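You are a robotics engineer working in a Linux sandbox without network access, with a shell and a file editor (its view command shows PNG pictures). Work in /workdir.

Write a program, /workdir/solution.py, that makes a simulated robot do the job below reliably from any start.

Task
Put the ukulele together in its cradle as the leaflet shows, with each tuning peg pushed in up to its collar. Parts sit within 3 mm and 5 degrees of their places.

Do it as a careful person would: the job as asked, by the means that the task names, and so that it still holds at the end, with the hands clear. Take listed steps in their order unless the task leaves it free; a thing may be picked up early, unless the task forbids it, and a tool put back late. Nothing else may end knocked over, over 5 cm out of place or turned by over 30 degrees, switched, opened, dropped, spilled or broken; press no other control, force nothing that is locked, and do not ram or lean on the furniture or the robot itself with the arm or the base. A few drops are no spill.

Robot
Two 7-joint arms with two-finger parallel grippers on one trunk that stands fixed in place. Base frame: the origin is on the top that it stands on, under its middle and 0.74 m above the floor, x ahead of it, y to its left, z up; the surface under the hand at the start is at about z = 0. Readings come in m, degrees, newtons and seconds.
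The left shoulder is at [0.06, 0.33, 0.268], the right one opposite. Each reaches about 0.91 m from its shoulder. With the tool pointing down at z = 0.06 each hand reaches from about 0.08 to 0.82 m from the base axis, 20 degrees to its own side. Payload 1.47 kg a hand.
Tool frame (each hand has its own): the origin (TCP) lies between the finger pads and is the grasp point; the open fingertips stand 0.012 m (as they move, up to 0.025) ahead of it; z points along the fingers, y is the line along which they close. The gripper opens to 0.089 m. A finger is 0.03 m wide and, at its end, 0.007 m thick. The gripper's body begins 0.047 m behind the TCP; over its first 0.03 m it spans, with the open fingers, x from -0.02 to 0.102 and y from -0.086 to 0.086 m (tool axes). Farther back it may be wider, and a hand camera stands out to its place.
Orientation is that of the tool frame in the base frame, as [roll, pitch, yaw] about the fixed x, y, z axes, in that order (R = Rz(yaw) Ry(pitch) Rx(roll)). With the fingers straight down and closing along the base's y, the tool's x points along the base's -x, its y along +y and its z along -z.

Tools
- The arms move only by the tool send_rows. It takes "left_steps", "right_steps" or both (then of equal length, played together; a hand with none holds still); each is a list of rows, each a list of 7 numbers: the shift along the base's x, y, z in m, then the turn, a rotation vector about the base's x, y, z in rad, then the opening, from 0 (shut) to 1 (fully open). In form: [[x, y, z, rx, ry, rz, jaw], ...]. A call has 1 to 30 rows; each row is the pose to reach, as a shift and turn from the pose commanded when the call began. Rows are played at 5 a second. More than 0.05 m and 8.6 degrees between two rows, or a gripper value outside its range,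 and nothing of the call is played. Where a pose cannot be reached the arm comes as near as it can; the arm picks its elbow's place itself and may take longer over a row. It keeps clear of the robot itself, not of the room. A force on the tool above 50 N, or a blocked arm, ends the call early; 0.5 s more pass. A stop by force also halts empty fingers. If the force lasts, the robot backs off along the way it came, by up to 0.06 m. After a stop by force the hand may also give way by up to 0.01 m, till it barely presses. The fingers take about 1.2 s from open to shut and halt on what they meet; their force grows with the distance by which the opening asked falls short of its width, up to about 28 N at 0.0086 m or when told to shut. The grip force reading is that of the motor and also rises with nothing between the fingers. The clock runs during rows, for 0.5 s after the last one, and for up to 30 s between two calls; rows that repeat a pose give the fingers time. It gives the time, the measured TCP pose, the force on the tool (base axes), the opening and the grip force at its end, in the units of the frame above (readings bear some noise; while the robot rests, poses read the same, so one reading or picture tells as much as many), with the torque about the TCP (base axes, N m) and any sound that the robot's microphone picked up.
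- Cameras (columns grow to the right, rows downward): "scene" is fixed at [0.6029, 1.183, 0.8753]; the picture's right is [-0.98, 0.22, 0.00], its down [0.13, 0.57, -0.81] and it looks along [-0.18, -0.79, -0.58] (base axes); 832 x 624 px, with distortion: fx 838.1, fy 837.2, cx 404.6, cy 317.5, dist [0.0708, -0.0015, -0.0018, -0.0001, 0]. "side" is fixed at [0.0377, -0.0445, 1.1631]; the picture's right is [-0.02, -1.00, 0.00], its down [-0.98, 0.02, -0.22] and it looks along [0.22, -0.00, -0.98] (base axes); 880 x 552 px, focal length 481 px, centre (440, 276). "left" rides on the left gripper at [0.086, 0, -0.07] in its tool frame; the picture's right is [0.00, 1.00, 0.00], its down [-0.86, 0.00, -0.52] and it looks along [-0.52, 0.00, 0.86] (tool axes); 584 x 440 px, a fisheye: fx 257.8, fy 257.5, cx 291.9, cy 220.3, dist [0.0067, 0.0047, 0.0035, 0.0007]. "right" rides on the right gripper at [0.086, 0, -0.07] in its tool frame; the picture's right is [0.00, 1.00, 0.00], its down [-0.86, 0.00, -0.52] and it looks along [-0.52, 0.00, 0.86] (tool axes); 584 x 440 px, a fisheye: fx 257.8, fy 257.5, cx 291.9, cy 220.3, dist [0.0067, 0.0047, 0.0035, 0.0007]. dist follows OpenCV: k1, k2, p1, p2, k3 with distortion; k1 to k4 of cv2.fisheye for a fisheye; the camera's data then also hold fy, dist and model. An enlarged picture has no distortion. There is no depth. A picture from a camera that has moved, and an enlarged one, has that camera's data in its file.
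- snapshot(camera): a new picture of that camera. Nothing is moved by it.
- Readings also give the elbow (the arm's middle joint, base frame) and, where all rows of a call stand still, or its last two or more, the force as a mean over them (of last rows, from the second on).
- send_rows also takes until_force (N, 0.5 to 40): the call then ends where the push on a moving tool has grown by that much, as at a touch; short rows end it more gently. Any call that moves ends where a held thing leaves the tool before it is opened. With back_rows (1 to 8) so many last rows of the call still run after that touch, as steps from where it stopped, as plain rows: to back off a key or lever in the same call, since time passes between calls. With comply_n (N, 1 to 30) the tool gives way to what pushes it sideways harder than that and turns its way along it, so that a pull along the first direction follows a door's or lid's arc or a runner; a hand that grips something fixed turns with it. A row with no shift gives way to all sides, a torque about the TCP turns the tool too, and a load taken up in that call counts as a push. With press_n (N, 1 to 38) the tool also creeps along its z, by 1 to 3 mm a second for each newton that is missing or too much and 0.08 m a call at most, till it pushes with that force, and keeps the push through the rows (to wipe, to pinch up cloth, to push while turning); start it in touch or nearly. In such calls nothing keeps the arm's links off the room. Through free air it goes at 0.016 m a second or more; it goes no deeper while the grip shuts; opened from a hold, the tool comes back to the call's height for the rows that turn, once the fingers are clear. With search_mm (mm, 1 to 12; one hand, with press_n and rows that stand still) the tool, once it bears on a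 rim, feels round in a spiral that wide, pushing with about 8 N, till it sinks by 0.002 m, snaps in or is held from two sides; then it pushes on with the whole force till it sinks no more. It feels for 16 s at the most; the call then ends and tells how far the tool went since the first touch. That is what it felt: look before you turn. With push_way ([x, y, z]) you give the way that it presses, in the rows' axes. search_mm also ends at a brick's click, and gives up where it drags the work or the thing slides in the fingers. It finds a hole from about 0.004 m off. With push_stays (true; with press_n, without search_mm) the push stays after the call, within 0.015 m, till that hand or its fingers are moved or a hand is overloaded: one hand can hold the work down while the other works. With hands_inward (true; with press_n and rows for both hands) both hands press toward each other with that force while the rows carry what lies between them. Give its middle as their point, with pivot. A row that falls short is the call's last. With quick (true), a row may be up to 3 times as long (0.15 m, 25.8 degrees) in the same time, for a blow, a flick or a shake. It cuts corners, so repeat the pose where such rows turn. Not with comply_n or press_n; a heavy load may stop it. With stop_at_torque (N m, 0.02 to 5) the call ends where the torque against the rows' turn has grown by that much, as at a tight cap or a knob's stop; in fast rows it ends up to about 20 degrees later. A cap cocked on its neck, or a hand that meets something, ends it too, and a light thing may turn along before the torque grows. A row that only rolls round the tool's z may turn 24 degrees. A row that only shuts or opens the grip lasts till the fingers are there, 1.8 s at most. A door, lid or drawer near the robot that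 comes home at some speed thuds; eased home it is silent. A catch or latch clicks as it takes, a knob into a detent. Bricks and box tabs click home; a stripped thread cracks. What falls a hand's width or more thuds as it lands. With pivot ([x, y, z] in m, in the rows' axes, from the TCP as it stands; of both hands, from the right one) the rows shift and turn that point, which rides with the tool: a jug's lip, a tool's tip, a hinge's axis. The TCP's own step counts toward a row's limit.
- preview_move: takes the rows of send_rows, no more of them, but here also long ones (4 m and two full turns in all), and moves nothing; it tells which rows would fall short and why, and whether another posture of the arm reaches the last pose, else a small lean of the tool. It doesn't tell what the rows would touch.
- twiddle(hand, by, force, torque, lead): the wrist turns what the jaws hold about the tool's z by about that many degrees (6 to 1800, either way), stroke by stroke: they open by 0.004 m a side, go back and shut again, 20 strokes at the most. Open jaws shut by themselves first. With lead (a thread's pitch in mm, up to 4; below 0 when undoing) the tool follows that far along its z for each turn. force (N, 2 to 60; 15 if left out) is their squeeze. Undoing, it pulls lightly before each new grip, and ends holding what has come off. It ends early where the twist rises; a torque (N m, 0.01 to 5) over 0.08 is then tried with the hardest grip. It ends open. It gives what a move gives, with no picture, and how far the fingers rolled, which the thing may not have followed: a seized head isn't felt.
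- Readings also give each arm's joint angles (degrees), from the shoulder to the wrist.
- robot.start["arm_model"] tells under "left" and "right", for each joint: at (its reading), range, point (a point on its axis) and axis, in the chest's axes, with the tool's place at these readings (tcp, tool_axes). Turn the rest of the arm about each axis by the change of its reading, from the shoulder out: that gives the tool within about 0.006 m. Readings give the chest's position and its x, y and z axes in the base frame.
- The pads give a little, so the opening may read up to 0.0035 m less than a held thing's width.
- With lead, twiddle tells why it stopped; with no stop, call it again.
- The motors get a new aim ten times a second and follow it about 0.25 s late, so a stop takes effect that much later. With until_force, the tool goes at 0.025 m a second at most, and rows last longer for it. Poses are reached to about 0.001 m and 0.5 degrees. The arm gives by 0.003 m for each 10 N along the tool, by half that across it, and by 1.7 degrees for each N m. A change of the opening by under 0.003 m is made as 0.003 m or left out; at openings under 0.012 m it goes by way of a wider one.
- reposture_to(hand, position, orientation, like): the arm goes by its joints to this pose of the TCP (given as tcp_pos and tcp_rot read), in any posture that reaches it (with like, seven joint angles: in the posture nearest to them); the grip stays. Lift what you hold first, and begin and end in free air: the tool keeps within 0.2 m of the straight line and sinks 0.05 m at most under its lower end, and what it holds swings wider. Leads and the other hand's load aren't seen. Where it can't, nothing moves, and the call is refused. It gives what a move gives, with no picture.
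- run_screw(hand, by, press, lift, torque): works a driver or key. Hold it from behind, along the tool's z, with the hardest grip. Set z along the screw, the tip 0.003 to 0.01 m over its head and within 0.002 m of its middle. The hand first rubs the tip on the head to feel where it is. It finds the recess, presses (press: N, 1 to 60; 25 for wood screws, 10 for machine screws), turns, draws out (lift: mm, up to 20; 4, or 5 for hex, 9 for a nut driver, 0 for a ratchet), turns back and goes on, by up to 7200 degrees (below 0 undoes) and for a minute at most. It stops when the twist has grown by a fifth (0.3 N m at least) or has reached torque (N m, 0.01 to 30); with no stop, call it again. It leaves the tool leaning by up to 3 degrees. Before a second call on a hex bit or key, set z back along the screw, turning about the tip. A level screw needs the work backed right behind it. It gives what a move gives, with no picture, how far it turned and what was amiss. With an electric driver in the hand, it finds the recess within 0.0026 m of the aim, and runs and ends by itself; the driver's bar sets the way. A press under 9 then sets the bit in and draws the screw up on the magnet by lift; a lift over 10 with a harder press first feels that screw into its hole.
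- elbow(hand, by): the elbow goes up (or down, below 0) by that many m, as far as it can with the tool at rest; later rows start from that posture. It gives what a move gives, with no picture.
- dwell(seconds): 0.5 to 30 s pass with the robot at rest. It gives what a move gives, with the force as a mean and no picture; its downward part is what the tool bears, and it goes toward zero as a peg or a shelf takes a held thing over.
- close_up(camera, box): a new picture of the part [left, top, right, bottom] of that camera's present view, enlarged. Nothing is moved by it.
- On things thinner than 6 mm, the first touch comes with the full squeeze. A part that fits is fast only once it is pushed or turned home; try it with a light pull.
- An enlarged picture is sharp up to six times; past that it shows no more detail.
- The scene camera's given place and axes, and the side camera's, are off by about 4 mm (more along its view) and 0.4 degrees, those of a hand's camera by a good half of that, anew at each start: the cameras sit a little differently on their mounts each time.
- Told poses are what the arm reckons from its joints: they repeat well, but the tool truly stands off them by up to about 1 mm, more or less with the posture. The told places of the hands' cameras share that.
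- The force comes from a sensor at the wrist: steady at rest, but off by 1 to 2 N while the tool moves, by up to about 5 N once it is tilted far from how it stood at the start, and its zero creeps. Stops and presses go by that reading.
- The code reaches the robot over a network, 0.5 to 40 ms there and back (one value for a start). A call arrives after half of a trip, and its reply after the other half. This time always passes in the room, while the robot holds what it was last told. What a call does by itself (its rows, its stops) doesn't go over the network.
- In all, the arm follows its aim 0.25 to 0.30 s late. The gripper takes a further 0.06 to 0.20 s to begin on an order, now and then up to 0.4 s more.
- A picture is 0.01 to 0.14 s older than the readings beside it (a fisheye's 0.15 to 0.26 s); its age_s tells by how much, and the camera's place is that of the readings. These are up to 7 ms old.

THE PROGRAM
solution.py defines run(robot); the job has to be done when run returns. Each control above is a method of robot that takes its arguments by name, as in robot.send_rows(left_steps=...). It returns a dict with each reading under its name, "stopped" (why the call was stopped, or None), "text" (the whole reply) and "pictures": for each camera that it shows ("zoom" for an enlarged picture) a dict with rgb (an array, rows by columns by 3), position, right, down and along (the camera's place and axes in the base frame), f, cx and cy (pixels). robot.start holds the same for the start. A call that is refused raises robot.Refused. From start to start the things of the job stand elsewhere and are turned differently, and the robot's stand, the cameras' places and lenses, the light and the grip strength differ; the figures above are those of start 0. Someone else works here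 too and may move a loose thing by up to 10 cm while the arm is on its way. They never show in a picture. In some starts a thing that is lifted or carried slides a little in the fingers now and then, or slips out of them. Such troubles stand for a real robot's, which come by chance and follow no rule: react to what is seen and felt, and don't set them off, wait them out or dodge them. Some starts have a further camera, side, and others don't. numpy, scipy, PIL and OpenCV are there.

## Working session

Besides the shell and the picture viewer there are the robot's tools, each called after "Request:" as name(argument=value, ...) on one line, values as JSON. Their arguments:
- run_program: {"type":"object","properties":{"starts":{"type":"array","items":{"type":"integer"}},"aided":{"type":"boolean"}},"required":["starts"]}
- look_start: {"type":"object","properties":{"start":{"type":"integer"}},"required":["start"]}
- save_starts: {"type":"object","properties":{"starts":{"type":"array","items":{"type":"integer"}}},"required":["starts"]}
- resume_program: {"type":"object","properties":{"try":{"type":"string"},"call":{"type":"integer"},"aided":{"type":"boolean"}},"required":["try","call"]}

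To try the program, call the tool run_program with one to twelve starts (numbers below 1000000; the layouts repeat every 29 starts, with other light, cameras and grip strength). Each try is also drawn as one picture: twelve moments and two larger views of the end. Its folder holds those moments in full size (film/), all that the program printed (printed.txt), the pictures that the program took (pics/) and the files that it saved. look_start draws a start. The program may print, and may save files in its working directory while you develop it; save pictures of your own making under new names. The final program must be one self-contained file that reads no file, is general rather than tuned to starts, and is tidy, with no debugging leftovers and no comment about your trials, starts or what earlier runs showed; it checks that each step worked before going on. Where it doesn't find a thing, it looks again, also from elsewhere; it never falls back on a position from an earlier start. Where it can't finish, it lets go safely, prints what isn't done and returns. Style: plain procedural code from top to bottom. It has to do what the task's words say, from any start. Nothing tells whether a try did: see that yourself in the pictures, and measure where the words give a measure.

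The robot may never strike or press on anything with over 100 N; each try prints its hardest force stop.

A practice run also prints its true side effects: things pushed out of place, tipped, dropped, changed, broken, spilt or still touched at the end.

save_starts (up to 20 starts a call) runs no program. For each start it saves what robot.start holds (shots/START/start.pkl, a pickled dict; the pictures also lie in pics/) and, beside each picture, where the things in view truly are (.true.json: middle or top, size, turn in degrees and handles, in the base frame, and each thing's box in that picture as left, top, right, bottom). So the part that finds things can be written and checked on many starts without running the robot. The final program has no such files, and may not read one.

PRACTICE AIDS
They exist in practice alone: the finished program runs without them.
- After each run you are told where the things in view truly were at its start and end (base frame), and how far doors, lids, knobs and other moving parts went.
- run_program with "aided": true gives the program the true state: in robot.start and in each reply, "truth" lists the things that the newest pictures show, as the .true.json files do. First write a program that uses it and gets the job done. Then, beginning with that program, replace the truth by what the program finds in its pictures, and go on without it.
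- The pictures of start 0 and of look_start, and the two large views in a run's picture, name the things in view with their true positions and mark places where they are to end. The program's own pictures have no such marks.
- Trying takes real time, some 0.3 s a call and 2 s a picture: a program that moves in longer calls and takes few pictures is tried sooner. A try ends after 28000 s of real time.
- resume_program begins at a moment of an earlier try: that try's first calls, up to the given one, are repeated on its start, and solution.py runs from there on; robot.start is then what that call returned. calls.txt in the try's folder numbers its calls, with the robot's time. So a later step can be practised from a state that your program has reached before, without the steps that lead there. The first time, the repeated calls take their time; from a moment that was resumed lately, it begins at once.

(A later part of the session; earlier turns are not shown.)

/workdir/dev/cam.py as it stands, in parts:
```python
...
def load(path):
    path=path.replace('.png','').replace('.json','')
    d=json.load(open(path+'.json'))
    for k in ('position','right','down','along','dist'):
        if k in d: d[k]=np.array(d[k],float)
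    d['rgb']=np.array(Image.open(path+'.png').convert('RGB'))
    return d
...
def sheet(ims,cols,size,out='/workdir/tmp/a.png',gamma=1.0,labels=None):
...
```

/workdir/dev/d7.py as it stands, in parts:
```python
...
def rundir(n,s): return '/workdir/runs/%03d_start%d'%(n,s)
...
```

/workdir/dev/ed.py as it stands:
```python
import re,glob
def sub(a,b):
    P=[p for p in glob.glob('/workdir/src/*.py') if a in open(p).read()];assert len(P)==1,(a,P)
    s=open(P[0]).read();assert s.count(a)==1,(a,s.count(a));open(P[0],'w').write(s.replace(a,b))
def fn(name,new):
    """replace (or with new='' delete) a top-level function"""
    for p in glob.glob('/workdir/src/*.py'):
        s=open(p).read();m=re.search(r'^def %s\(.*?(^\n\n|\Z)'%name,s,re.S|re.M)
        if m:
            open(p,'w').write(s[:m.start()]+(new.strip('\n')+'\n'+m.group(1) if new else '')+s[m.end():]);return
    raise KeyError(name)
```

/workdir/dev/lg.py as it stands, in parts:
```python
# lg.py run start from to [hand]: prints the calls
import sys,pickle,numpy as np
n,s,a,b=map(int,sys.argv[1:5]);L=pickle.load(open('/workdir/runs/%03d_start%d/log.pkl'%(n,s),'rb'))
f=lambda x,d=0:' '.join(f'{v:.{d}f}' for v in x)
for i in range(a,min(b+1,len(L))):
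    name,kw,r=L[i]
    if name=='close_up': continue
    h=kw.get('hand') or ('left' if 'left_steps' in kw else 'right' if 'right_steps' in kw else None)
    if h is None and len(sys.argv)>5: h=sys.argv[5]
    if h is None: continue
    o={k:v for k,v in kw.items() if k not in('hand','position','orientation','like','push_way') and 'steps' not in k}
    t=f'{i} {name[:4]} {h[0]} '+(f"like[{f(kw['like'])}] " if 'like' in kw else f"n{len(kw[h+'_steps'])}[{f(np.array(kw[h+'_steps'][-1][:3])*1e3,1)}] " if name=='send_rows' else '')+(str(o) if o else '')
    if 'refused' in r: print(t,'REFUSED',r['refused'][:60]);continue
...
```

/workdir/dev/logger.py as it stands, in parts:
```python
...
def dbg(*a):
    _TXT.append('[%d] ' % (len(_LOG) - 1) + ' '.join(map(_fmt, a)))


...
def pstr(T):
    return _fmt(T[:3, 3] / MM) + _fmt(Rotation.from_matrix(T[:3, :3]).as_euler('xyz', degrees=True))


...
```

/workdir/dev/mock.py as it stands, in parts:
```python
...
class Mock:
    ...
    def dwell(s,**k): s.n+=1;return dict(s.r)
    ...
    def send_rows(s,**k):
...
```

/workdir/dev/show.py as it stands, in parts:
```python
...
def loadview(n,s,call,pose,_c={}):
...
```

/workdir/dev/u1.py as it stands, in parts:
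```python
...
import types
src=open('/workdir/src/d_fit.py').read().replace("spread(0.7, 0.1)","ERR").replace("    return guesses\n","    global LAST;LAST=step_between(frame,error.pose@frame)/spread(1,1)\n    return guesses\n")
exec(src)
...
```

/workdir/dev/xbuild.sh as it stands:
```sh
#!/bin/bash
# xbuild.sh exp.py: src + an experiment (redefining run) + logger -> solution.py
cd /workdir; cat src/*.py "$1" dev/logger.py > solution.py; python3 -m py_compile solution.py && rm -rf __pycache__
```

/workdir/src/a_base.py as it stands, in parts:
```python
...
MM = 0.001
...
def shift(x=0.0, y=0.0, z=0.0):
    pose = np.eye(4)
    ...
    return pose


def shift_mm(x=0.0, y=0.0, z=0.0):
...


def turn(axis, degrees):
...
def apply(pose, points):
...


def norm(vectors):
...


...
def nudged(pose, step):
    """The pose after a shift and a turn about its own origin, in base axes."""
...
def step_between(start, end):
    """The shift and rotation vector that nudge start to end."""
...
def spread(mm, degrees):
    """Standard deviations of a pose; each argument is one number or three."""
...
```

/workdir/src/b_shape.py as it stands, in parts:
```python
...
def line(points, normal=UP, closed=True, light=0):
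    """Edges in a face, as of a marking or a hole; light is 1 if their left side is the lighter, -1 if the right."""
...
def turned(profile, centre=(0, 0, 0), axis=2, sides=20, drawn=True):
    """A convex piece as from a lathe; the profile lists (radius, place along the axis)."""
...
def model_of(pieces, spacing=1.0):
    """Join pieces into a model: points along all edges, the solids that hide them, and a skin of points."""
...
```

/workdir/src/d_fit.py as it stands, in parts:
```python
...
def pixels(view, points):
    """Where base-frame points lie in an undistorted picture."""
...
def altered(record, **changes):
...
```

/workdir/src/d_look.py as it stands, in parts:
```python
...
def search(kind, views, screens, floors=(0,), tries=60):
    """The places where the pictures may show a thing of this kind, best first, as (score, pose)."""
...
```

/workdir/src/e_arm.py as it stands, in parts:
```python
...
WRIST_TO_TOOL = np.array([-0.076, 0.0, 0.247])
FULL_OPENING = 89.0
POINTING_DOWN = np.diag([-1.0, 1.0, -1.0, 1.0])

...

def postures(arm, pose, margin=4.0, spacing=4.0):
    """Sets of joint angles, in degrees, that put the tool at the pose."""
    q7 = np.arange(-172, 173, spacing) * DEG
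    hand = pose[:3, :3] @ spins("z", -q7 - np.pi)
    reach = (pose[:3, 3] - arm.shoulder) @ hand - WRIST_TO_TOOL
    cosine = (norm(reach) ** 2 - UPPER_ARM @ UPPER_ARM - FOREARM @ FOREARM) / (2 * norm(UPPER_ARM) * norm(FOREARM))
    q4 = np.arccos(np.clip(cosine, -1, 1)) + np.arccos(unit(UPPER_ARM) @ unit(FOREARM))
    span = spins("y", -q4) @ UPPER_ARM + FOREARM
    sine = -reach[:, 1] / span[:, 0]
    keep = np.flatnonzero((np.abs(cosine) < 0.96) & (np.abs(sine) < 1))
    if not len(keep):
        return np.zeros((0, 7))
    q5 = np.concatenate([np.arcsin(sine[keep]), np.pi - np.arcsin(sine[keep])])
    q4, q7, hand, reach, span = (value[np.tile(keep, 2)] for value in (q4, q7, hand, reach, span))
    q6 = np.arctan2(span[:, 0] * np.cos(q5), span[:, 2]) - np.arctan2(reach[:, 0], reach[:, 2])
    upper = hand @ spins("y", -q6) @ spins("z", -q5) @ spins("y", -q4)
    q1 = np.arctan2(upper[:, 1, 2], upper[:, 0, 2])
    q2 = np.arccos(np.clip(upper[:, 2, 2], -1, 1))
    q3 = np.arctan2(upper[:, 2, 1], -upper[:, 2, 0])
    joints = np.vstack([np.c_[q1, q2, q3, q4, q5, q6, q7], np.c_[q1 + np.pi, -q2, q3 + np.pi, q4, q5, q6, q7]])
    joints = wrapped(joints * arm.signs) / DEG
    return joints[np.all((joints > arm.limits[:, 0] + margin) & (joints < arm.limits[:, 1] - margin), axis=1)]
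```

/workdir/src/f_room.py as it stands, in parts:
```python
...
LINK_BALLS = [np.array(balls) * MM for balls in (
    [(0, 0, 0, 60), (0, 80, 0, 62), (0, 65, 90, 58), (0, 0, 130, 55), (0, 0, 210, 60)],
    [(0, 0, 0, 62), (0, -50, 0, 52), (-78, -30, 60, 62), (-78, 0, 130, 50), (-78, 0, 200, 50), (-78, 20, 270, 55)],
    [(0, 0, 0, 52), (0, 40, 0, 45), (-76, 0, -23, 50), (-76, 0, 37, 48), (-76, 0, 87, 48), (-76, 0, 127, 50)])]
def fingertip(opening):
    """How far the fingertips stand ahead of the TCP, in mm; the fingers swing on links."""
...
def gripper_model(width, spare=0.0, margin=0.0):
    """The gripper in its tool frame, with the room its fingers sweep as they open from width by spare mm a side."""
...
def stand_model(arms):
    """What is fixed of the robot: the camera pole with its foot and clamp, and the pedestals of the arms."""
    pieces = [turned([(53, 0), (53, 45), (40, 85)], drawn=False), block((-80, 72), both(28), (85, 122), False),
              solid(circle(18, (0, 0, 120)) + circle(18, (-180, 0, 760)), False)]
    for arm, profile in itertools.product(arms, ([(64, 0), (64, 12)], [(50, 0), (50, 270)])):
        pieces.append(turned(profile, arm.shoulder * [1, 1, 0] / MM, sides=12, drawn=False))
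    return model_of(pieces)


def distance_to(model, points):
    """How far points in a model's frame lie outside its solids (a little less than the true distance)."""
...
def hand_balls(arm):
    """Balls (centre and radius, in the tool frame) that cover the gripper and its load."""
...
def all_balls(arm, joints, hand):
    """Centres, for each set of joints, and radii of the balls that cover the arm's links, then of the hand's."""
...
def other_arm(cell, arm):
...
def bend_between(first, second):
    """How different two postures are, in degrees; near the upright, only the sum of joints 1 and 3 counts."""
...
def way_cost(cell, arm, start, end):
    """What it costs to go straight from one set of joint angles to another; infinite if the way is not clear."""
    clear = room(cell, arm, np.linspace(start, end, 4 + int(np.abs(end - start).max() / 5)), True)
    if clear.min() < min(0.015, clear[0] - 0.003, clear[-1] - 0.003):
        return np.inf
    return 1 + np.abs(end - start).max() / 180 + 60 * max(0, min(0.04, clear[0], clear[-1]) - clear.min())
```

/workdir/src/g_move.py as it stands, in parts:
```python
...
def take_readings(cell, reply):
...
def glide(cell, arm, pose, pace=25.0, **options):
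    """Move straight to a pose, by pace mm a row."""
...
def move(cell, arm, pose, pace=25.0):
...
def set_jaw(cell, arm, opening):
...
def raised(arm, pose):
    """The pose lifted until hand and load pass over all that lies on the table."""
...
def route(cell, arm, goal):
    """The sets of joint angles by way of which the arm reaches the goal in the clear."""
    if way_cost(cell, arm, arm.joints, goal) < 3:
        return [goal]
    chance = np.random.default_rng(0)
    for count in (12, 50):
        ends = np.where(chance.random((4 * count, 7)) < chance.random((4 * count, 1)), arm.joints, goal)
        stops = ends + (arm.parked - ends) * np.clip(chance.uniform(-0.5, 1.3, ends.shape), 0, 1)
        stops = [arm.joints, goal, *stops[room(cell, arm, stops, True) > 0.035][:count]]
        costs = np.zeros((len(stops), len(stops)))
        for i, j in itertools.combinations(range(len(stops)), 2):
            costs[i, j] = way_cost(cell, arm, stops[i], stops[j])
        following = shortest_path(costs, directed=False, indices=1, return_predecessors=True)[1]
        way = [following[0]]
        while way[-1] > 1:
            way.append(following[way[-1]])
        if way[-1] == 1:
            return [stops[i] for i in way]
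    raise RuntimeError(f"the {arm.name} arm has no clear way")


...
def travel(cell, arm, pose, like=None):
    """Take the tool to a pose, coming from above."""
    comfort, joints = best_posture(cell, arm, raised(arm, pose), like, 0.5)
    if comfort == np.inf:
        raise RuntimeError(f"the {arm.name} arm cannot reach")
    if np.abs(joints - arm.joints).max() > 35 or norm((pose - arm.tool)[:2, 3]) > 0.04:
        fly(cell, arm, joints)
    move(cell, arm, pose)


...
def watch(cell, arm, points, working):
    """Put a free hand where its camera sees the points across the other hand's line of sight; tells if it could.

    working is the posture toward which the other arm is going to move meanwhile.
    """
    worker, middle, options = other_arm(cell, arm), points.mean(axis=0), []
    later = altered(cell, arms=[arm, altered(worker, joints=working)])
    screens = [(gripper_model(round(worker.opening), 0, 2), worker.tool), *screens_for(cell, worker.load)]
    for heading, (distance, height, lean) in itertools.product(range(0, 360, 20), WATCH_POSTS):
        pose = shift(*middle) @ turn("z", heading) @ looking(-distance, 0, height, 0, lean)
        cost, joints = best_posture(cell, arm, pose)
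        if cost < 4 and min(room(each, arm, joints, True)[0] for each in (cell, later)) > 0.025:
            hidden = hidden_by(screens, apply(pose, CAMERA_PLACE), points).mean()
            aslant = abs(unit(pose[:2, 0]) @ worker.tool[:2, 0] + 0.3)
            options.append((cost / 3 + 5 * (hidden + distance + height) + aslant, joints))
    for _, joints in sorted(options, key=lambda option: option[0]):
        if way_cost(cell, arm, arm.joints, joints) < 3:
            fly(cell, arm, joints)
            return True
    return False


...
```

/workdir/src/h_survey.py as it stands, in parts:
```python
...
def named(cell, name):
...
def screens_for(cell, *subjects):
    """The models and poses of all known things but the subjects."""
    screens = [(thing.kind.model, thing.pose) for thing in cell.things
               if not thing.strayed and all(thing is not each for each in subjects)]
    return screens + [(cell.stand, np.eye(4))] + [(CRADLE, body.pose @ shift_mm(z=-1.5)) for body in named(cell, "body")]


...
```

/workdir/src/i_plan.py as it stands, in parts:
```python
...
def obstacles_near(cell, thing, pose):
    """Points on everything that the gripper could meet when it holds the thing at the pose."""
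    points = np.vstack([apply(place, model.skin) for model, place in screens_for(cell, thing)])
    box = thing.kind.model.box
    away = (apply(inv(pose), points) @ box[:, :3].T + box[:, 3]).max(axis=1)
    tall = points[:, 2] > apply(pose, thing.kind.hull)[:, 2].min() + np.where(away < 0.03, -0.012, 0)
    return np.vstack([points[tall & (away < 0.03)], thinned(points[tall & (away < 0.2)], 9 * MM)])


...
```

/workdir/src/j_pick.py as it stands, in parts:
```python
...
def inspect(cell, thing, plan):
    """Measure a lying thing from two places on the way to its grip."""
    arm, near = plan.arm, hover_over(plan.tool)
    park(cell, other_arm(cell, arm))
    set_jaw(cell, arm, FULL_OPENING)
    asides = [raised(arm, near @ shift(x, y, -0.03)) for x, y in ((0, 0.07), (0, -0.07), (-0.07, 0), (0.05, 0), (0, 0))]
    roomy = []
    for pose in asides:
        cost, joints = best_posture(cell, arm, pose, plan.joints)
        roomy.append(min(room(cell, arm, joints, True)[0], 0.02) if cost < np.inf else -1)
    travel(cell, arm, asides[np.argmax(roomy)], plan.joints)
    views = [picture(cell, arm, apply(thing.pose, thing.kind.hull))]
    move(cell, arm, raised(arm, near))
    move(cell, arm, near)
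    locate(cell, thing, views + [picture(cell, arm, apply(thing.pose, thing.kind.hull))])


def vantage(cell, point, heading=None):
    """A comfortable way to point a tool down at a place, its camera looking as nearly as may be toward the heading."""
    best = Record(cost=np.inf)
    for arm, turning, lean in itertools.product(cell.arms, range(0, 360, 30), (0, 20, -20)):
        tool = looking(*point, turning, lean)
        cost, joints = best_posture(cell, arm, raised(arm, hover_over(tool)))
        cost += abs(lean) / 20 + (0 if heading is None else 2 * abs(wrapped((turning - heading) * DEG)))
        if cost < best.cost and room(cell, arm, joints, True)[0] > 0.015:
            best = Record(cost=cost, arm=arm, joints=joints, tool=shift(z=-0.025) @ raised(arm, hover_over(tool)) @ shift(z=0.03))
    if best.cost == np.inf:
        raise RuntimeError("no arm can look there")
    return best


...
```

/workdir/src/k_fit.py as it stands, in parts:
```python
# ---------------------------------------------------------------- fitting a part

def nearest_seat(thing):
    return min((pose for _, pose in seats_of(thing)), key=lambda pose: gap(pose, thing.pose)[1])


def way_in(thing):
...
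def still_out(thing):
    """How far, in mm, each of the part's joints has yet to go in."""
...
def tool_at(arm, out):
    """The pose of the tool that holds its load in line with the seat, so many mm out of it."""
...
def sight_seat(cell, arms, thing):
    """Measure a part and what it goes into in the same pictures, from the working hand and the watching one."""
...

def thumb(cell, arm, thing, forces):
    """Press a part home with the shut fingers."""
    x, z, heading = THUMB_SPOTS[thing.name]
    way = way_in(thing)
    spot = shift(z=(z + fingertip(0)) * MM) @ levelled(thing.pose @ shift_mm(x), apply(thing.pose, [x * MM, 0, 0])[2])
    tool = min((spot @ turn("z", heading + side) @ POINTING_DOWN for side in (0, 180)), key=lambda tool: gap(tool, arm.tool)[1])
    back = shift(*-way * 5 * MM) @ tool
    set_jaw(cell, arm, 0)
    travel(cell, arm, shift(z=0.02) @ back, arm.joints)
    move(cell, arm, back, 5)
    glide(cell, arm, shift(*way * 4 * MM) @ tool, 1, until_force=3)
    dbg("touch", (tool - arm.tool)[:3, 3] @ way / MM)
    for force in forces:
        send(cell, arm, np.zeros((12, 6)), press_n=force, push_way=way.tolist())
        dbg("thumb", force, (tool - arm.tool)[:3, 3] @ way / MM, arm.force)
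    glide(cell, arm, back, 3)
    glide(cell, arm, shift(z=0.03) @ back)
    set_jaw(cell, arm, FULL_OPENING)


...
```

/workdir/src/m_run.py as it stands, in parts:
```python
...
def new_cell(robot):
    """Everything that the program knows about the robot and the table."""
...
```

```bash
cd /workdir/dev; python3 - <<'EOF'
from ed import *
fn('room','''
def room_in_walls(cell, centres, radii):
    """How far balls are from the walls, the leaflet and the things on the table."""
    gaps = [centres[..., 2] - 0.065, cell.far[0] - centres[..., 0], centres[..., 1] - cell.near[1]]
    gaps += [distance_to(thing.kind.model, apply(inv(thing.pose), centres)) for thing in named(cell, "leaflet")]
    return (np.min(gaps, axis=0) - radii).min(axis=1)


def room(cell, arm, joints, beside, aloft=False):
    """The clearance of the arm for each set of joints: from the robot itself, and from the room.

    beside lists postures of the other arm. Fingers and load count only where they have to stay aloft.
    """
    other, links = other_arm(cell, arm), slice(None if aloft else sum(map(len, LINK_BALLS)))
    centres, radii = all_balls(arm, joints, hand_balls(arm)[:None if aloft else 4])
    theirs, their_radii = all_balls(other, beside, hand_balls(other))
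    apart = cdist(theirs.reshape(-1, 3), centres.reshape(-1, 3)) - np.tile(their_radii, len(theirs))[:, None]
    robot = np.minimum(apart.min(axis=0).reshape(len(centres), -1) - 0.02, distance_to(cell.stand, centres))
    robot[:, :5] = 1
    robot[:, 10:] = np.minimum(robot[:, 10:], (norm(centres[:, 10:, None] - centres[:, None, :5]) - radii[:5]).min(axis=2))
    return np.array([(robot - radii).min(axis=1), room_in_walls(cell, centres[:, links], radii[links])])


def room_aloft(cell, arm, joints):
    return room(cell, arm, joints, other_arm(cell, arm).joints, True).min(axis=0)
''')
fn('best_posture','''
def best_posture(cell, arm, pose, like=None, beside=None, spacing=4):
    """The joint angles that reach the pose most comfortably, as (cost, joints); the cost is infinite if none do."""
    joints = postures(arm, pose, spacing)
    if not len(joints):
        return np.inf, None
    robot, walls = room(cell, arm, joints, other_arm(cell, arm).parked if beside is None else beside)
    # With its forearm rolled over, the arm swings its elbow out by itself, so it needs room for that.
    for rolled in joints[:, 4] > 125, joints[:, 4] < -125:
        walls[rolled] = walls[rolled].min(initial=1)
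    clear = np.minimum(robot, walls)
    cost = np.abs(joints[:, [2, 4]]).sum(axis=1) / 120 + np.maximum(0, joints[:, 3] - 125) / 25
    cost += 2 * (np.abs(joints[:, 4]) > 90) + np.maximum(0, np.abs(joints[:, 6]) - 145) / 30
    cost += np.where(clear < 0.002, np.inf, np.maximum(0, 1.7 - clear / 0.025) ** 2)
    best = np.argmin(cost if like is None else cost + bend_between(like, joints) / 20)
    return cost[best], joints[best]
''')
sub("def postures(arm, pose, margin=4.0, spacing=4.0):","def postures(arm, pose, spacing):")
sub("arm.limits[:, 0] + margin) & (joints < arm.limits[:, 1] - margin)","arm.limits[:, 0] + JOINT_MARGINS) & (joints < arm.limits[:, 1] - JOINT_MARGINS)")
sub("FULL_OPENING = 89.0\n","JOINT_MARGINS = np.array([12, 4, 12, 4, 15, 4, 8])\nFULL_OPENING = 89.0\n")
sub("room(cell, arm, np.linspace(start, end, 4 + int(np.abs(end - start).max() / 5)), True)","room_aloft(cell, arm, np.linspace(start, end, 4 + int(np.abs(end - start).max() / 5)))")
sub("room(cell, arm, stops, True)","room_aloft(cell, arm, stops)")
sub("min(room(cell, arm, joints, True)[0], 0.02)","min(room_aloft(cell, arm, joints)[0], 0.02)")
sub("room(cell, arm, joints, True)[0] > 0.015","room_aloft(cell, arm, joints)[0] > 0.005")
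sub("raised(arm, pose), like, 0.5)","raised(arm, pose), like, other_arm(cell, arm).joints, 0.5)")
sub("    later = altered(cell, arms=[arm, altered(worker, joints=working)])\n","")
sub('''        cost, joints = best_posture(cell, arm, pose)
        if cost < 4 and min(room(each, arm, joints, True)[0] for each in (cell, later)) > 0.025:''','''        cost, joints = best_posture(cell, arm, pose, beside=[worker.joints, working])
        if cost < 4 and room(cell, arm, joints, [worker.joints, working], True).min() > 0.02:''')
sub('''    for arm, profile in itertools.product(arms, ([(64, 0), (64, 12)], [(50, 0), (50, 270)])):
        pieces.append(turned(profile, arm.shoulder * [1, 1, 0] / MM, sides=12, drawn=False))
    return model_of(pieces)''','''    return model_of(pieces + [turned([(74, -5), (74, 270)], arm.shoulder * [1, 1, 0] / MM, drawn=False) for arm in arms])''')
sub("screens + [(cell.stand, np.eye(4))] + ","screens + ")
sub("np.vstack([apply(place, model.skin) for model, place in screens_for(cell, thing)])","np.vstack([cell.stand.skin] + [apply(place, model.skin) for model, place in screens_for(cell, thing)])")
sub("spread(0.7, 0.1)","spread(1, 0.15)")
fn('send','''
def send(cell, arm, steps, other_steps=None, **options):
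    """Play steps, each a shift and turn from the commanded pose; tells why they were stopped, if they were."""
    for each, its_steps in (arm, steps), (other_arm(cell, arm), other_steps):
        if its_steps is not None:
            options[each.name + "_steps"] = [[*map(float, step), float(each.jaw / FULL_OPENING)] for step in its_steps]
            each.aim = nudged(each.aim, its_steps[-1])
    return take_readings(cell, cell.robot.send_rows(**options))
''')
sub('''def thumb(''','''def back_up(cell, arm, peg, working):
    """Stand the free hand's shut fingers against what lies opposite the peg: the headstock, or the peg there."""
    seat, options = peg.host.pose @ peg.seat, []
    beyond = [apply(inv(seat) @ other.pose, other.kind.hull) / MM for other in named(cell, "peg") if other.fitted]
    face = max([HEADSTOCK_WIDTH] + [points[:, 0].max() for points in beyond if abs(points[:, 1].mean()) < 10])
    set_jaw(cell, arm, 0)
    for heading, along, outward in itertools.product((0, 90, 180, 270), (0, -15, 15, -30, 30), (0, 8, 16)):
        axes = turn("y", outward) @ turn("x", along) @ turn("z", heading) @ POINTING_DOWN @ shift_mm(z=7 - fingertip(0))
        fingers = apply(axes, gripper_model(0).skin) / MM
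        pose = seat @ shift_mm(face - fingers[fingers[:, 2] < 4, 0].min()) @ axes
        near = shift(*seat[:3, 0] * 7 * MM) @ pose
        cost, joints = best_posture(cell, arm, pose, beside=working)
        if cost < np.inf:
            above, joints = best_posture(cell, arm, raised(arm, near), joints, working)
            options.append((max(cost, above) + abs(along) / 40 + (outward / 12) ** 2, joints, near, pose))
    for cost, joints, near, pose in sorted(options, key=lambda option: option[0]):
        if cost < np.inf and way_cost(cell, arm, arm.joints, joints) < np.inf:
            dbg("backing", cost, pstr(inv(seat) @ pose), joints.round())
            travel(cell, arm, near, joints)
            glide(cell, arm, pose, 1, until_force=5)
            return
    raise RuntimeError("the free hand cannot back the headstock")


def squeeze(cell, arm, way, distance, most):
    """Push the hand by a distance (mm) toward the other, which holds its place, with so many newtons at most."""
    backer, shares = other_arm(cell, arm), np.array([[0.5], [1], [1]])
    start, home, rest, forces = arm.aim, backer.aim, arm.force, [0]
    for _ in range(60):
        gone = (arm.aim - start - backer.aim + home)[:3, 3] @ way / MM
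        dbg("squeeze", gone, forces[-1], arm.force, backer.force, step_between(home, backer.tool)[:3] / MM)
        if forces[-1] > most or gone > distance + 1.5:
            break
        ahead = (arm.aim - start)[:3, 3] @ way + np.clip((most - forces[-1]) / 8, 0.4, 1.5) * MM
        stopped = send(cell, arm, shares * step_between(arm.aim, shift(*way * ahead) @ start),
                       shares * step_between(backer.aim, home) * 0.7)
        forces.append(np.inf if stopped else (rest - arm.force) @ way)
    for _ in range(3):
        ease = np.r_[way, 0, 0, 0] * 0.12 * MM * max(0, (rest - arm.force) @ way)
        send(cell, arm, -shares * ease, shares * ease)
        dbg("eased", arm.force, backer.force)


def thumb(''')
sub("# ---------------------------------------------------------------- fitting a part\n","# ---------------------------------------------------------------- fitting a part\n\nHEADSTOCK_WIDTH = 56.1\n\n")
EOF
cat > fromshow.py <<'EOF'
# fromshow.py run start call: prints python that rebuilds a cell from show.pkl (for experiments with resume_program)
import sys,pickle,numpy as np,re
n,s,c=map(int,sys.argv[1:4]);d='/workdir/runs/%03d_start%d/'%(n,s)
L=pickle.load(open(d+'log.pkl','rb'));E=[e for e in pickle.load(open(d+'show.pkl','rb')) if e[0]==c]
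T=[(e[3],e[4].tolist()) for e in E[::-1]]+[(a,p.tolist()) for a,p in E[0][5] if a!='cradle']
txt=open(d+'dbg.txt').read();num=lambda t:list(map(float,re.findall(r'-?[\d.]+',t)))
M={h:num(re.search('calibrated %s \\S+ (\\[.*?\\]\\[.*?\\])'%h,txt).group(1)) for h in('left','right')}
print(f'''

def old_cell(robot):
    robot.start = dict(robot.start, arm_model={L[0][2]['arm_model']!r}); robot.start.update(robot.dwell(seconds=0.5)); robot.start['chest position'] = {L[0][2]['chest position']!r}
    cell = new_cell(robot); cell.near, cell.far = np.reshape({num(re.search('table (.*)',txt).group(1))}, (2, 2))
    for arm in cell.arms: arm.mount = nudged(np.eye(4), np.array({M!r}[arm.name]) * spread(1, 1))
    for name, pose in {T!r}:
        t = next(t for t in cell.things if t.name == name and t.strayed); t.pose, t.strayed = np.array(pose), False
    return cell
''')
print('resume call',c-sum('refused' in x[2] for x in L[:c+1]),file=sys.stderr)
EOF
python3 fromshow.py 17 46 515 > ../tmp/x5.py; cat >> ../tmp/x5.py <<'EOF'

def run(robot):
    cell = old_cell(robot); L, arm = cell.arms
    thing = named(cell, "peg")[0]; arm.load, arm.hold, arm.jaw, arm.least_opening = thing, inv(arm.tool) @ thing.pose, 0, 12
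    arms = [arm, L]
    back_up(cell, L, thing, [arm.joints, best_posture(cell, arm, tool_at(arm, 10), arm.joints)[1]])
    sight_seat(cell, arms, thing)
    glide(cell, arm, tool_at(arm, thing.depth + 1), 1)
    way = way_in(thing)
    squeeze(cell, arm, way, 12, 16)
    sight_seat(cell, arms, thing)
    dbg("seen", still_out(thing), step_between(nearest_seat(thing), thing.pose) / spread(1, 1))
    arm.load = None
    set_jaw(cell, arm, 30)
    behind = thing.pose @ shift_mm(-28 - 15 - 3 - inv(arm.hold)[0, 3] / MM) @ inv(arm.hold)
    move(cell, arm, behind, 5)
    set_jaw(cell, arm, 0)
    move(cell, arm, shift(z=-0.003) @ behind, 5)
    sight_seat(cell, arms, thing)
    dbg("seen", still_out(thing), step_between(nearest_seat(thing), thing.pose) / spread(1, 1))
    out = still_out(thing).max()
    squeeze(cell, arm, way, out + 3, 38)
    move(cell, arm, shift(*-way * 0.005) @ arm.tool, 5)
    thing.pose = nearest_seat(thing)
    move(cell, L, shift(*way * 0.005) @ L.tool, 5)
    for a in arms: move(cell, a, shift(z=0.04) @ a.tool); set_jaw(cell, a, 60)
    sight_seat(cell, arms, thing)
    dbg("seen", still_out(thing), step_between(nearest_seat(thing), thing.pose) / spread(1, 1))
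EOF
./xbuild.sh tmp/x5.py
```

```text
resume call 512
```

Request:
resume_program(try="017_start46", call=512, aided=true)

```text
start 46: the program crashed; ended at 901 s after 9 calls; force stops 0; side effects: uk peg2 is still touched; uk neck is still touched; picture: runs/019_start46/film.png
truly, at the start (base frame, m): spruce brace middle [0.234, -0.249, 0.008], turned -150.0 degrees; ukulele neck middle [0.475, -0.147, 0.03], turned -90.0 degrees; spruce soundboard middle [0.338, 0.438, 0.021], turned -72.0 degrees; rosette ring middle [0.536, -0.488, 0.006], turned -89.0 degrees; ukulele bridge middle [0.092, -0.172, 0.005], turned -9.0 degrees; fretboard middle [0.48, 0.159, 0.017], turned -90.0 degrees; white saddle middle [0.364, -0.324, 0.008], turned -47.0 degrees; black string guide middle [0.135, 0.027, 0.008], turned 156.0 degrees; tuning peg middle [0.314, -0.382, 0.02], turned -90.0 degrees; tuning peg middle [0.394, -0.382, 0.02], turned -90.0 degrees; tuning peg middle [0.314, -0.438, 0.02], turned -90.0 degrees; tuning peg middle [0.392, -0.421, 0.011], turned -96.0 degrees; ukulele body middle [0.32, 0.13, 0.034], turned -90.0 degrees; leaflet middle [0.644, -0.065, 0.133], turned -86.0 degrees
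truly, at the end (base frame, m): spruce brace middle [0.321, 0.151, 0.052], turned -90.0 degrees; ukulele neck middle [0.317, -0.126, 0.044], turned -91.0 degrees; spruce soundboard middle [0.321, 0.131, 0.062], turned -90.0 degrees; rosette ring middle [0.225, 0.111, 0.014], turned 15.0 degrees; ukulele bridge middle [0.321, 0.183, 0.068], turned -90.0 degrees; fretboard middle [0.319, -0.06, 0.066], turned -91.0 degrees; white saddle middle [0.322, 0.183, 0.074], turned -90.0 degrees; black string guide middle [0.317, -0.165, 0.065], turned 89.0 degrees; tuning peg middle [0.314, -0.382, 0.02], turned -90.0 degrees; tuning peg middle [0.394, -0.382, 0.02], turned -90.0 degrees; tuning peg middle [0.261, -0.207, 0.048], turned -90.0 degrees; tuning peg middle [0.392, -0.421, 0.011], turned -96.0 degrees; leaflet middle [0.644, -0.065, 0.133], turned -86.0 degrees; ukulele body middle [0.321, 0.131, 0.034], turned -90.0 degrees
Traceback (most recent call last):
  File "solution.py", line 1797, in run
    _run(_Proxy(robot))
    ~~~~^^^^^^^^^^^^^^^
  File "solution.py", line 1716, in run
    sight_seat(cell, arms, thing)
    ~~~~~~~~~~^^^^^^^^^^^^^^^^^^^
  File "solution.py", line 1516, in sight_seat
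    raise RuntimeError(f"the {thing.name} cannot be made out at its seat")
RuntimeError: the peg cannot be made out at its seat
```

```bash
cd /workdir/dev; cut -c1-200 ../runs/019_start46/dbg.txt | head; python3 lg.py 19 46 1 9 -f; python3 - <<'EOF'
import pickle
L=pickle.load(open('/workdir/runs/019_start46/log.pkl','rb'))
for i,(n,k,r) in enumerate(L): print(i,[(t['name'][:9],t['centre'],t['yaw']) for t in r.get('truth',[]) if 'ros' in t['name'] or 'neck' in t['name']])
EOF
python3 show.py 19 46:9; ls ../runs/019_start46/film | head -20
```

```text
[2] backing 4.37 [69.5 0.0 16.55][164.0 0.0 -90.0] [57.0 43.0 -2.0 71.0 15.0 76.0 -40.0]
[9] sight 2 [0.27 0.84] host [0.46 0.35 0.29 0.08 0.1 -0.32] part [-0.78 -0.38 -0.05 0.18 -0.39 -0.12]
[9] Traceback (most recent call last):
  File "solution.py", line 1797, in run
    _run(_Proxy(robot))
    ~~~~^^^^^^^^^^^^^^^
  File "solution.py", line 1716, in run
    sight_seat(cell, arms, thing)
    ~~~~~~~~~~^^^^^^^^^^^^^^^^^^^
  File "solution.py", line 1516, in sight_seat
0 [('ukulele n', [0.321, -0.126, 0.044], -90.0), ('rosette r', [0.225, 0.111, 0.014], 15.0)]
1 [('ukulele n', [0.321, -0.126, 0.044], -90.0), ('rosette r', [0.225, 0.111, 0.014], 15.0)]
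2 [('ukulele n', [0.321, -0.126, 0.044], -90.0), ('rosette r', [0.225, 0.111, 0.014], 15.0)]
3 [('ukulele n', [0.321, -0.126, 0.044], -90.0), ('rosette r', [0.225, 0.111, 0.014], 15.0)]
4 [('ukulele n', [0.321, -0.126, 0.044], -90.0), ('rosette r', [0.225, 0.111, 0.014], 15.0)]
5 [('ukulele n', [0.321, -0.126, 0.044], -90.0), ('rosette r', [0.225, 0.111, 0.014], 15.0)]
6 [('ukulele n', [0.321, -0.126, 0.044], -90.0), ('rosette r', [0.225, 0.111, 0.014], 15.0)]
7 [('ukulele n', [0.317, -0.126, 0.044], -91.0), ('rosette r', [0.225, 0.111, 0.014], 15.0)]
8 [('ukulele n', [0.317, -0.126, 0.044], -91.0), ('rosette r', [0.225, 0.111, 0.014], 15.0)]
9 [('ukulele n', [0.317, -0.126, 0.044], -91.0), ('rosette r', [0.225, 0.111, 0.014], 15.0)]
00_0s.png
01_25s.png
02_66s.png
03_89s.png
04_143s.png
05_221s.png
06_275s.png
07_386s.png
08_479s.png
09_593s.png
10_814s.png
11_901s.pngTraceback (most recent call last):
  File "/workdir/dev/lg.py", line 14, in <module>
    print(t,f"p[{f(np.array(r[h+'_tcp_pos'])*1e3,1)}]",f"q[{f(r[h+'_joint angles'])}]" if '-f' not in sys.argv else f"r[{f(r[h+'_tcp_rot'],1)}] F[{f(r[h+'_wrist_force'],1)}] M[{f(r[h+'_moment'],2)}] o{r[h+'_opening']*1e3:.1f}",(r.get('stopped') or '')[:50])
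                            ~^^^^^^^^^^^^^^
KeyError: '-f_tcp_pos'
```

View /workdir/runs/019_start46/film.png

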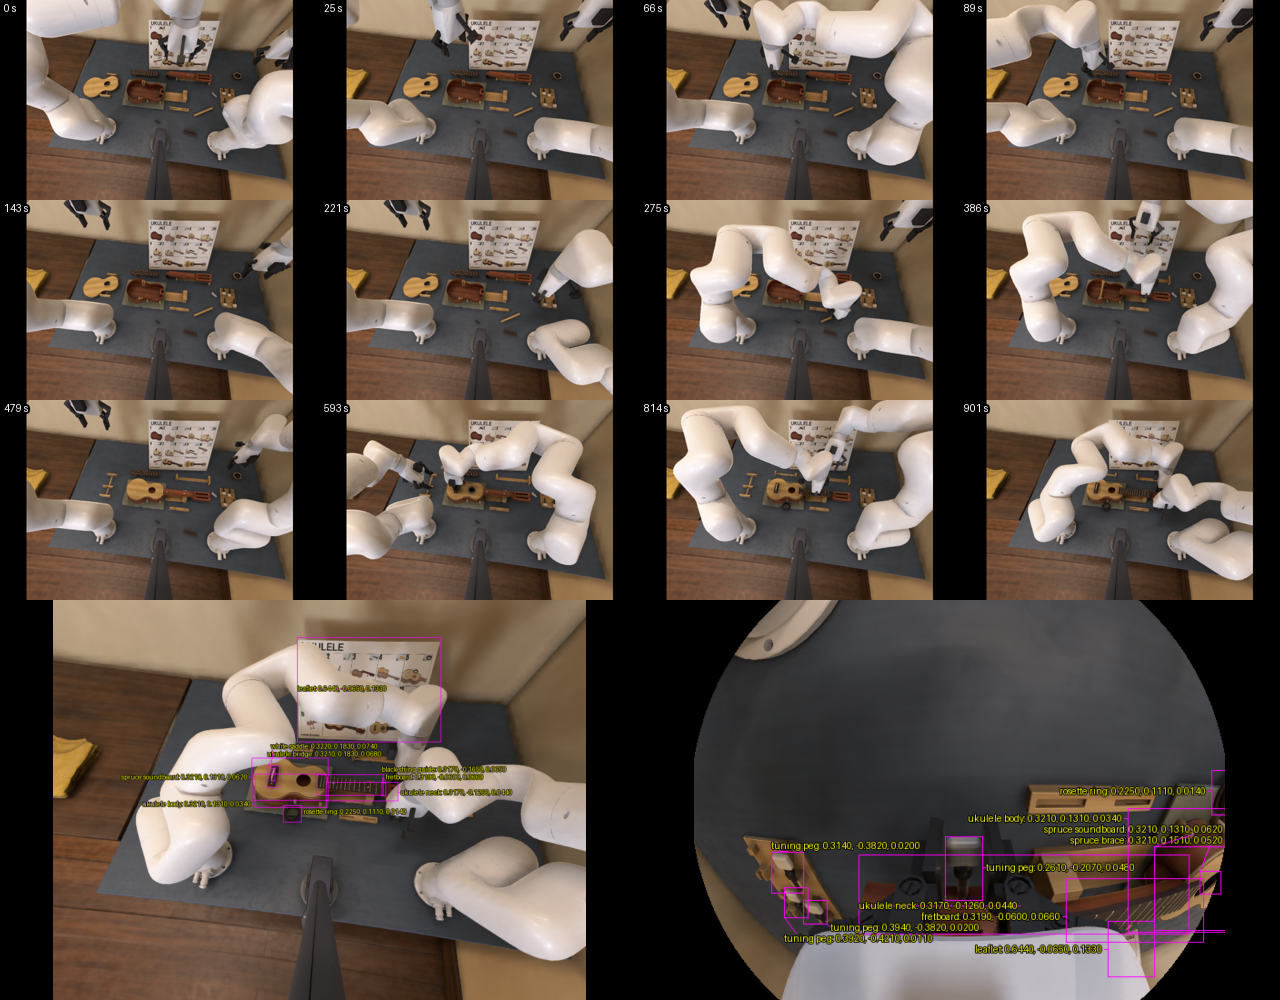

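View /workdir/tmp/a.png

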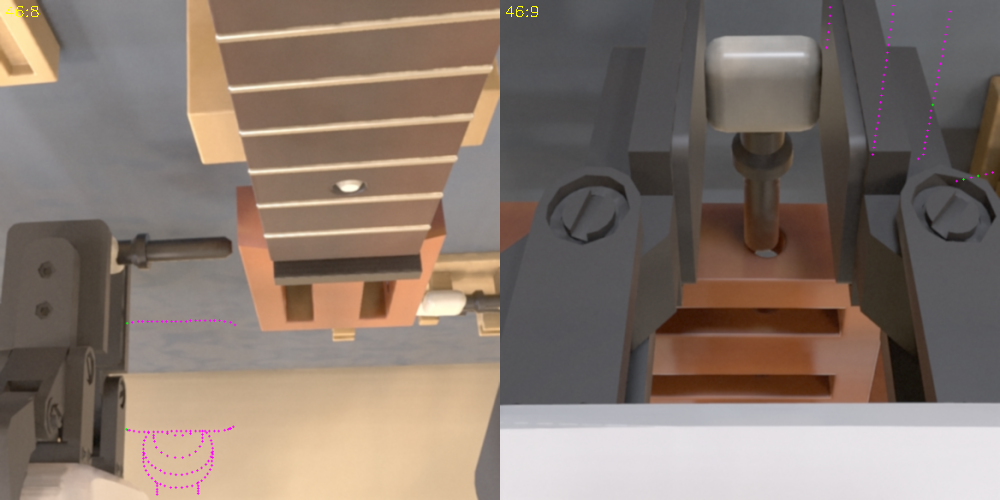

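```bash
cd /workdir/dev; sed -i '/h is None and len/d' lg.py; sed -i "s/_c\[d\]=L,dict(zip(\(\[i for.*not in r\]\),F))/I=\1;_c[d]=L,dict(zip(I[::-1],F[::-1]))/" show.py; python3 lg.py 19 46 1 9 -f; python3 show.py 19 46:9; python3 - <<'EOF'
import pickle,numpy as np
for n,c in((17,512),(17,515),(17,519),(19,9)):
  for e in pickle.load(open('/workdir/runs/%03d_start46/show.pkl'%n,'rb')):
    if e[0]==c and e[1]=='host': print(c,e[4]@[.2164,0,-.0145,1],e[4]@[.136,0,0,1])
EOF
```

```text
2 send l n3[0.0 0.0 0.0]  p[291.9 -68.6 127.6] r[-180.0 34.9 80.2] F[-0.6 -0.1 0.3] M[0.04 -0.05 0.04] o0.0 
3 repo l like[48 30 -2 97 -53 19 -75]  p[561.2 -176.1 186.4] r[-151.8 34.4 -158.4] F[-0.2 -0.6 0.2] M[0.09 0.03 0.04] o0.0 
4 repo l like[57 43 -2 71 15 76 -40]  p[367.4 -207.1 128.6] r[164.0 -0.1 -90.2] F[0.0 0.0 0.4] M[-0.01 -0.02 0.01] o0.0 
6 send l n5[0.1 0.0 -64.0]  p[368.4 -207.2 64.0] r[163.9 0.1 -89.9] F[-0.3 0.0 0.3] M[-0.02 -0.05 0.02] o0.0 
7 send l n10[-7.1 0.0 0.1] {'until_force': 5} p[360.7 -207.1 64.4] r[163.9 0.1 -89.9] F[0.2 0.0 0.5] M[-0.01 -0.05 0.01] o0.0 
512 [ 0.31957847 -0.2071228   0.04782067  1.        ] [ 0.31975082 -0.12673782  0.06240269  1.        ]
515 [ 0.31952231 -0.20707552  0.0477216   1.        ] [ 0.31971786 -0.12669624  0.06233473  1.        ]
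519 [ 0.3197351  -0.20702552  0.04801833  1.        ] [ 0.32007649 -0.12665829  0.06269492  1.        ]
9 [ 0.31876177 -0.20670378  0.04772385  1.        ] [ 0.31942662 -0.1263463   0.06244266  1.        ]
```

View /workdir/tmp/a.png

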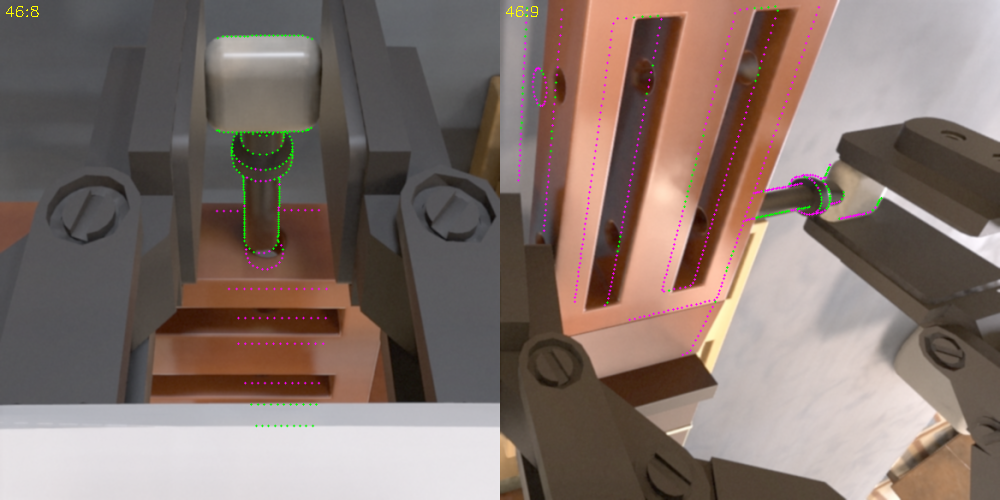

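```bash
cd /workdir/dev; cat > u2.py <<'EOF'
from show import *
def over(n,s,c,hand,w):
    e=[x for x in pickle.load(open(rundir(n,s)+'/show.pkl','rb')) for k,p in x[2] if k==c][0];v=loadview(n,s,c,dict(e[2])[c])
    im=cv2.resize((255*(np.clip(v.image,0,255)/255.)**.5).astype(np.uint8),None,fx=1.5,fy=1.5,interpolation=cv2.INTER_CUBIC)
    T=v.tools[hand];tip=fingertip(w)
    def L(a,b,col):
        p=(pixels(v,apply(T,np.array([a,b])*MM))*1.5).round().astype(int);cv2.line(im,tuple(map(int,p[0])),tuple(map(int,p[1])),col,1,cv2.LINE_AA)
    for sd in(1,-1):
        for hx,t0,t1,z0,col in((15,0,7,0,(0,255,0)),(9,7,12,7,(255,0,0))):
            for x in(hx,-hx):
                for t in(t0,t1): L((x,sd*(w/2+t),tip-z0),(x,sd*(w/2+t),tip-38),col)
                L((x,sd*(w/2+t0),tip-z0),(x,sd*(w/2+t1),tip-z0),col)
            L((hx,sd*(w/2+t1),tip-z0),(-hx,sd*(w/2+t1),tip-z0),col)
    return im
sheet([over(19,46,9,'right',20.8),over(17,46,515,'right',20.8),over(17,39,472,'right',21.1),over(17,46,432,'left',6)],2,750)
EOF
python3 u2.py
```

```text
(no output)
```

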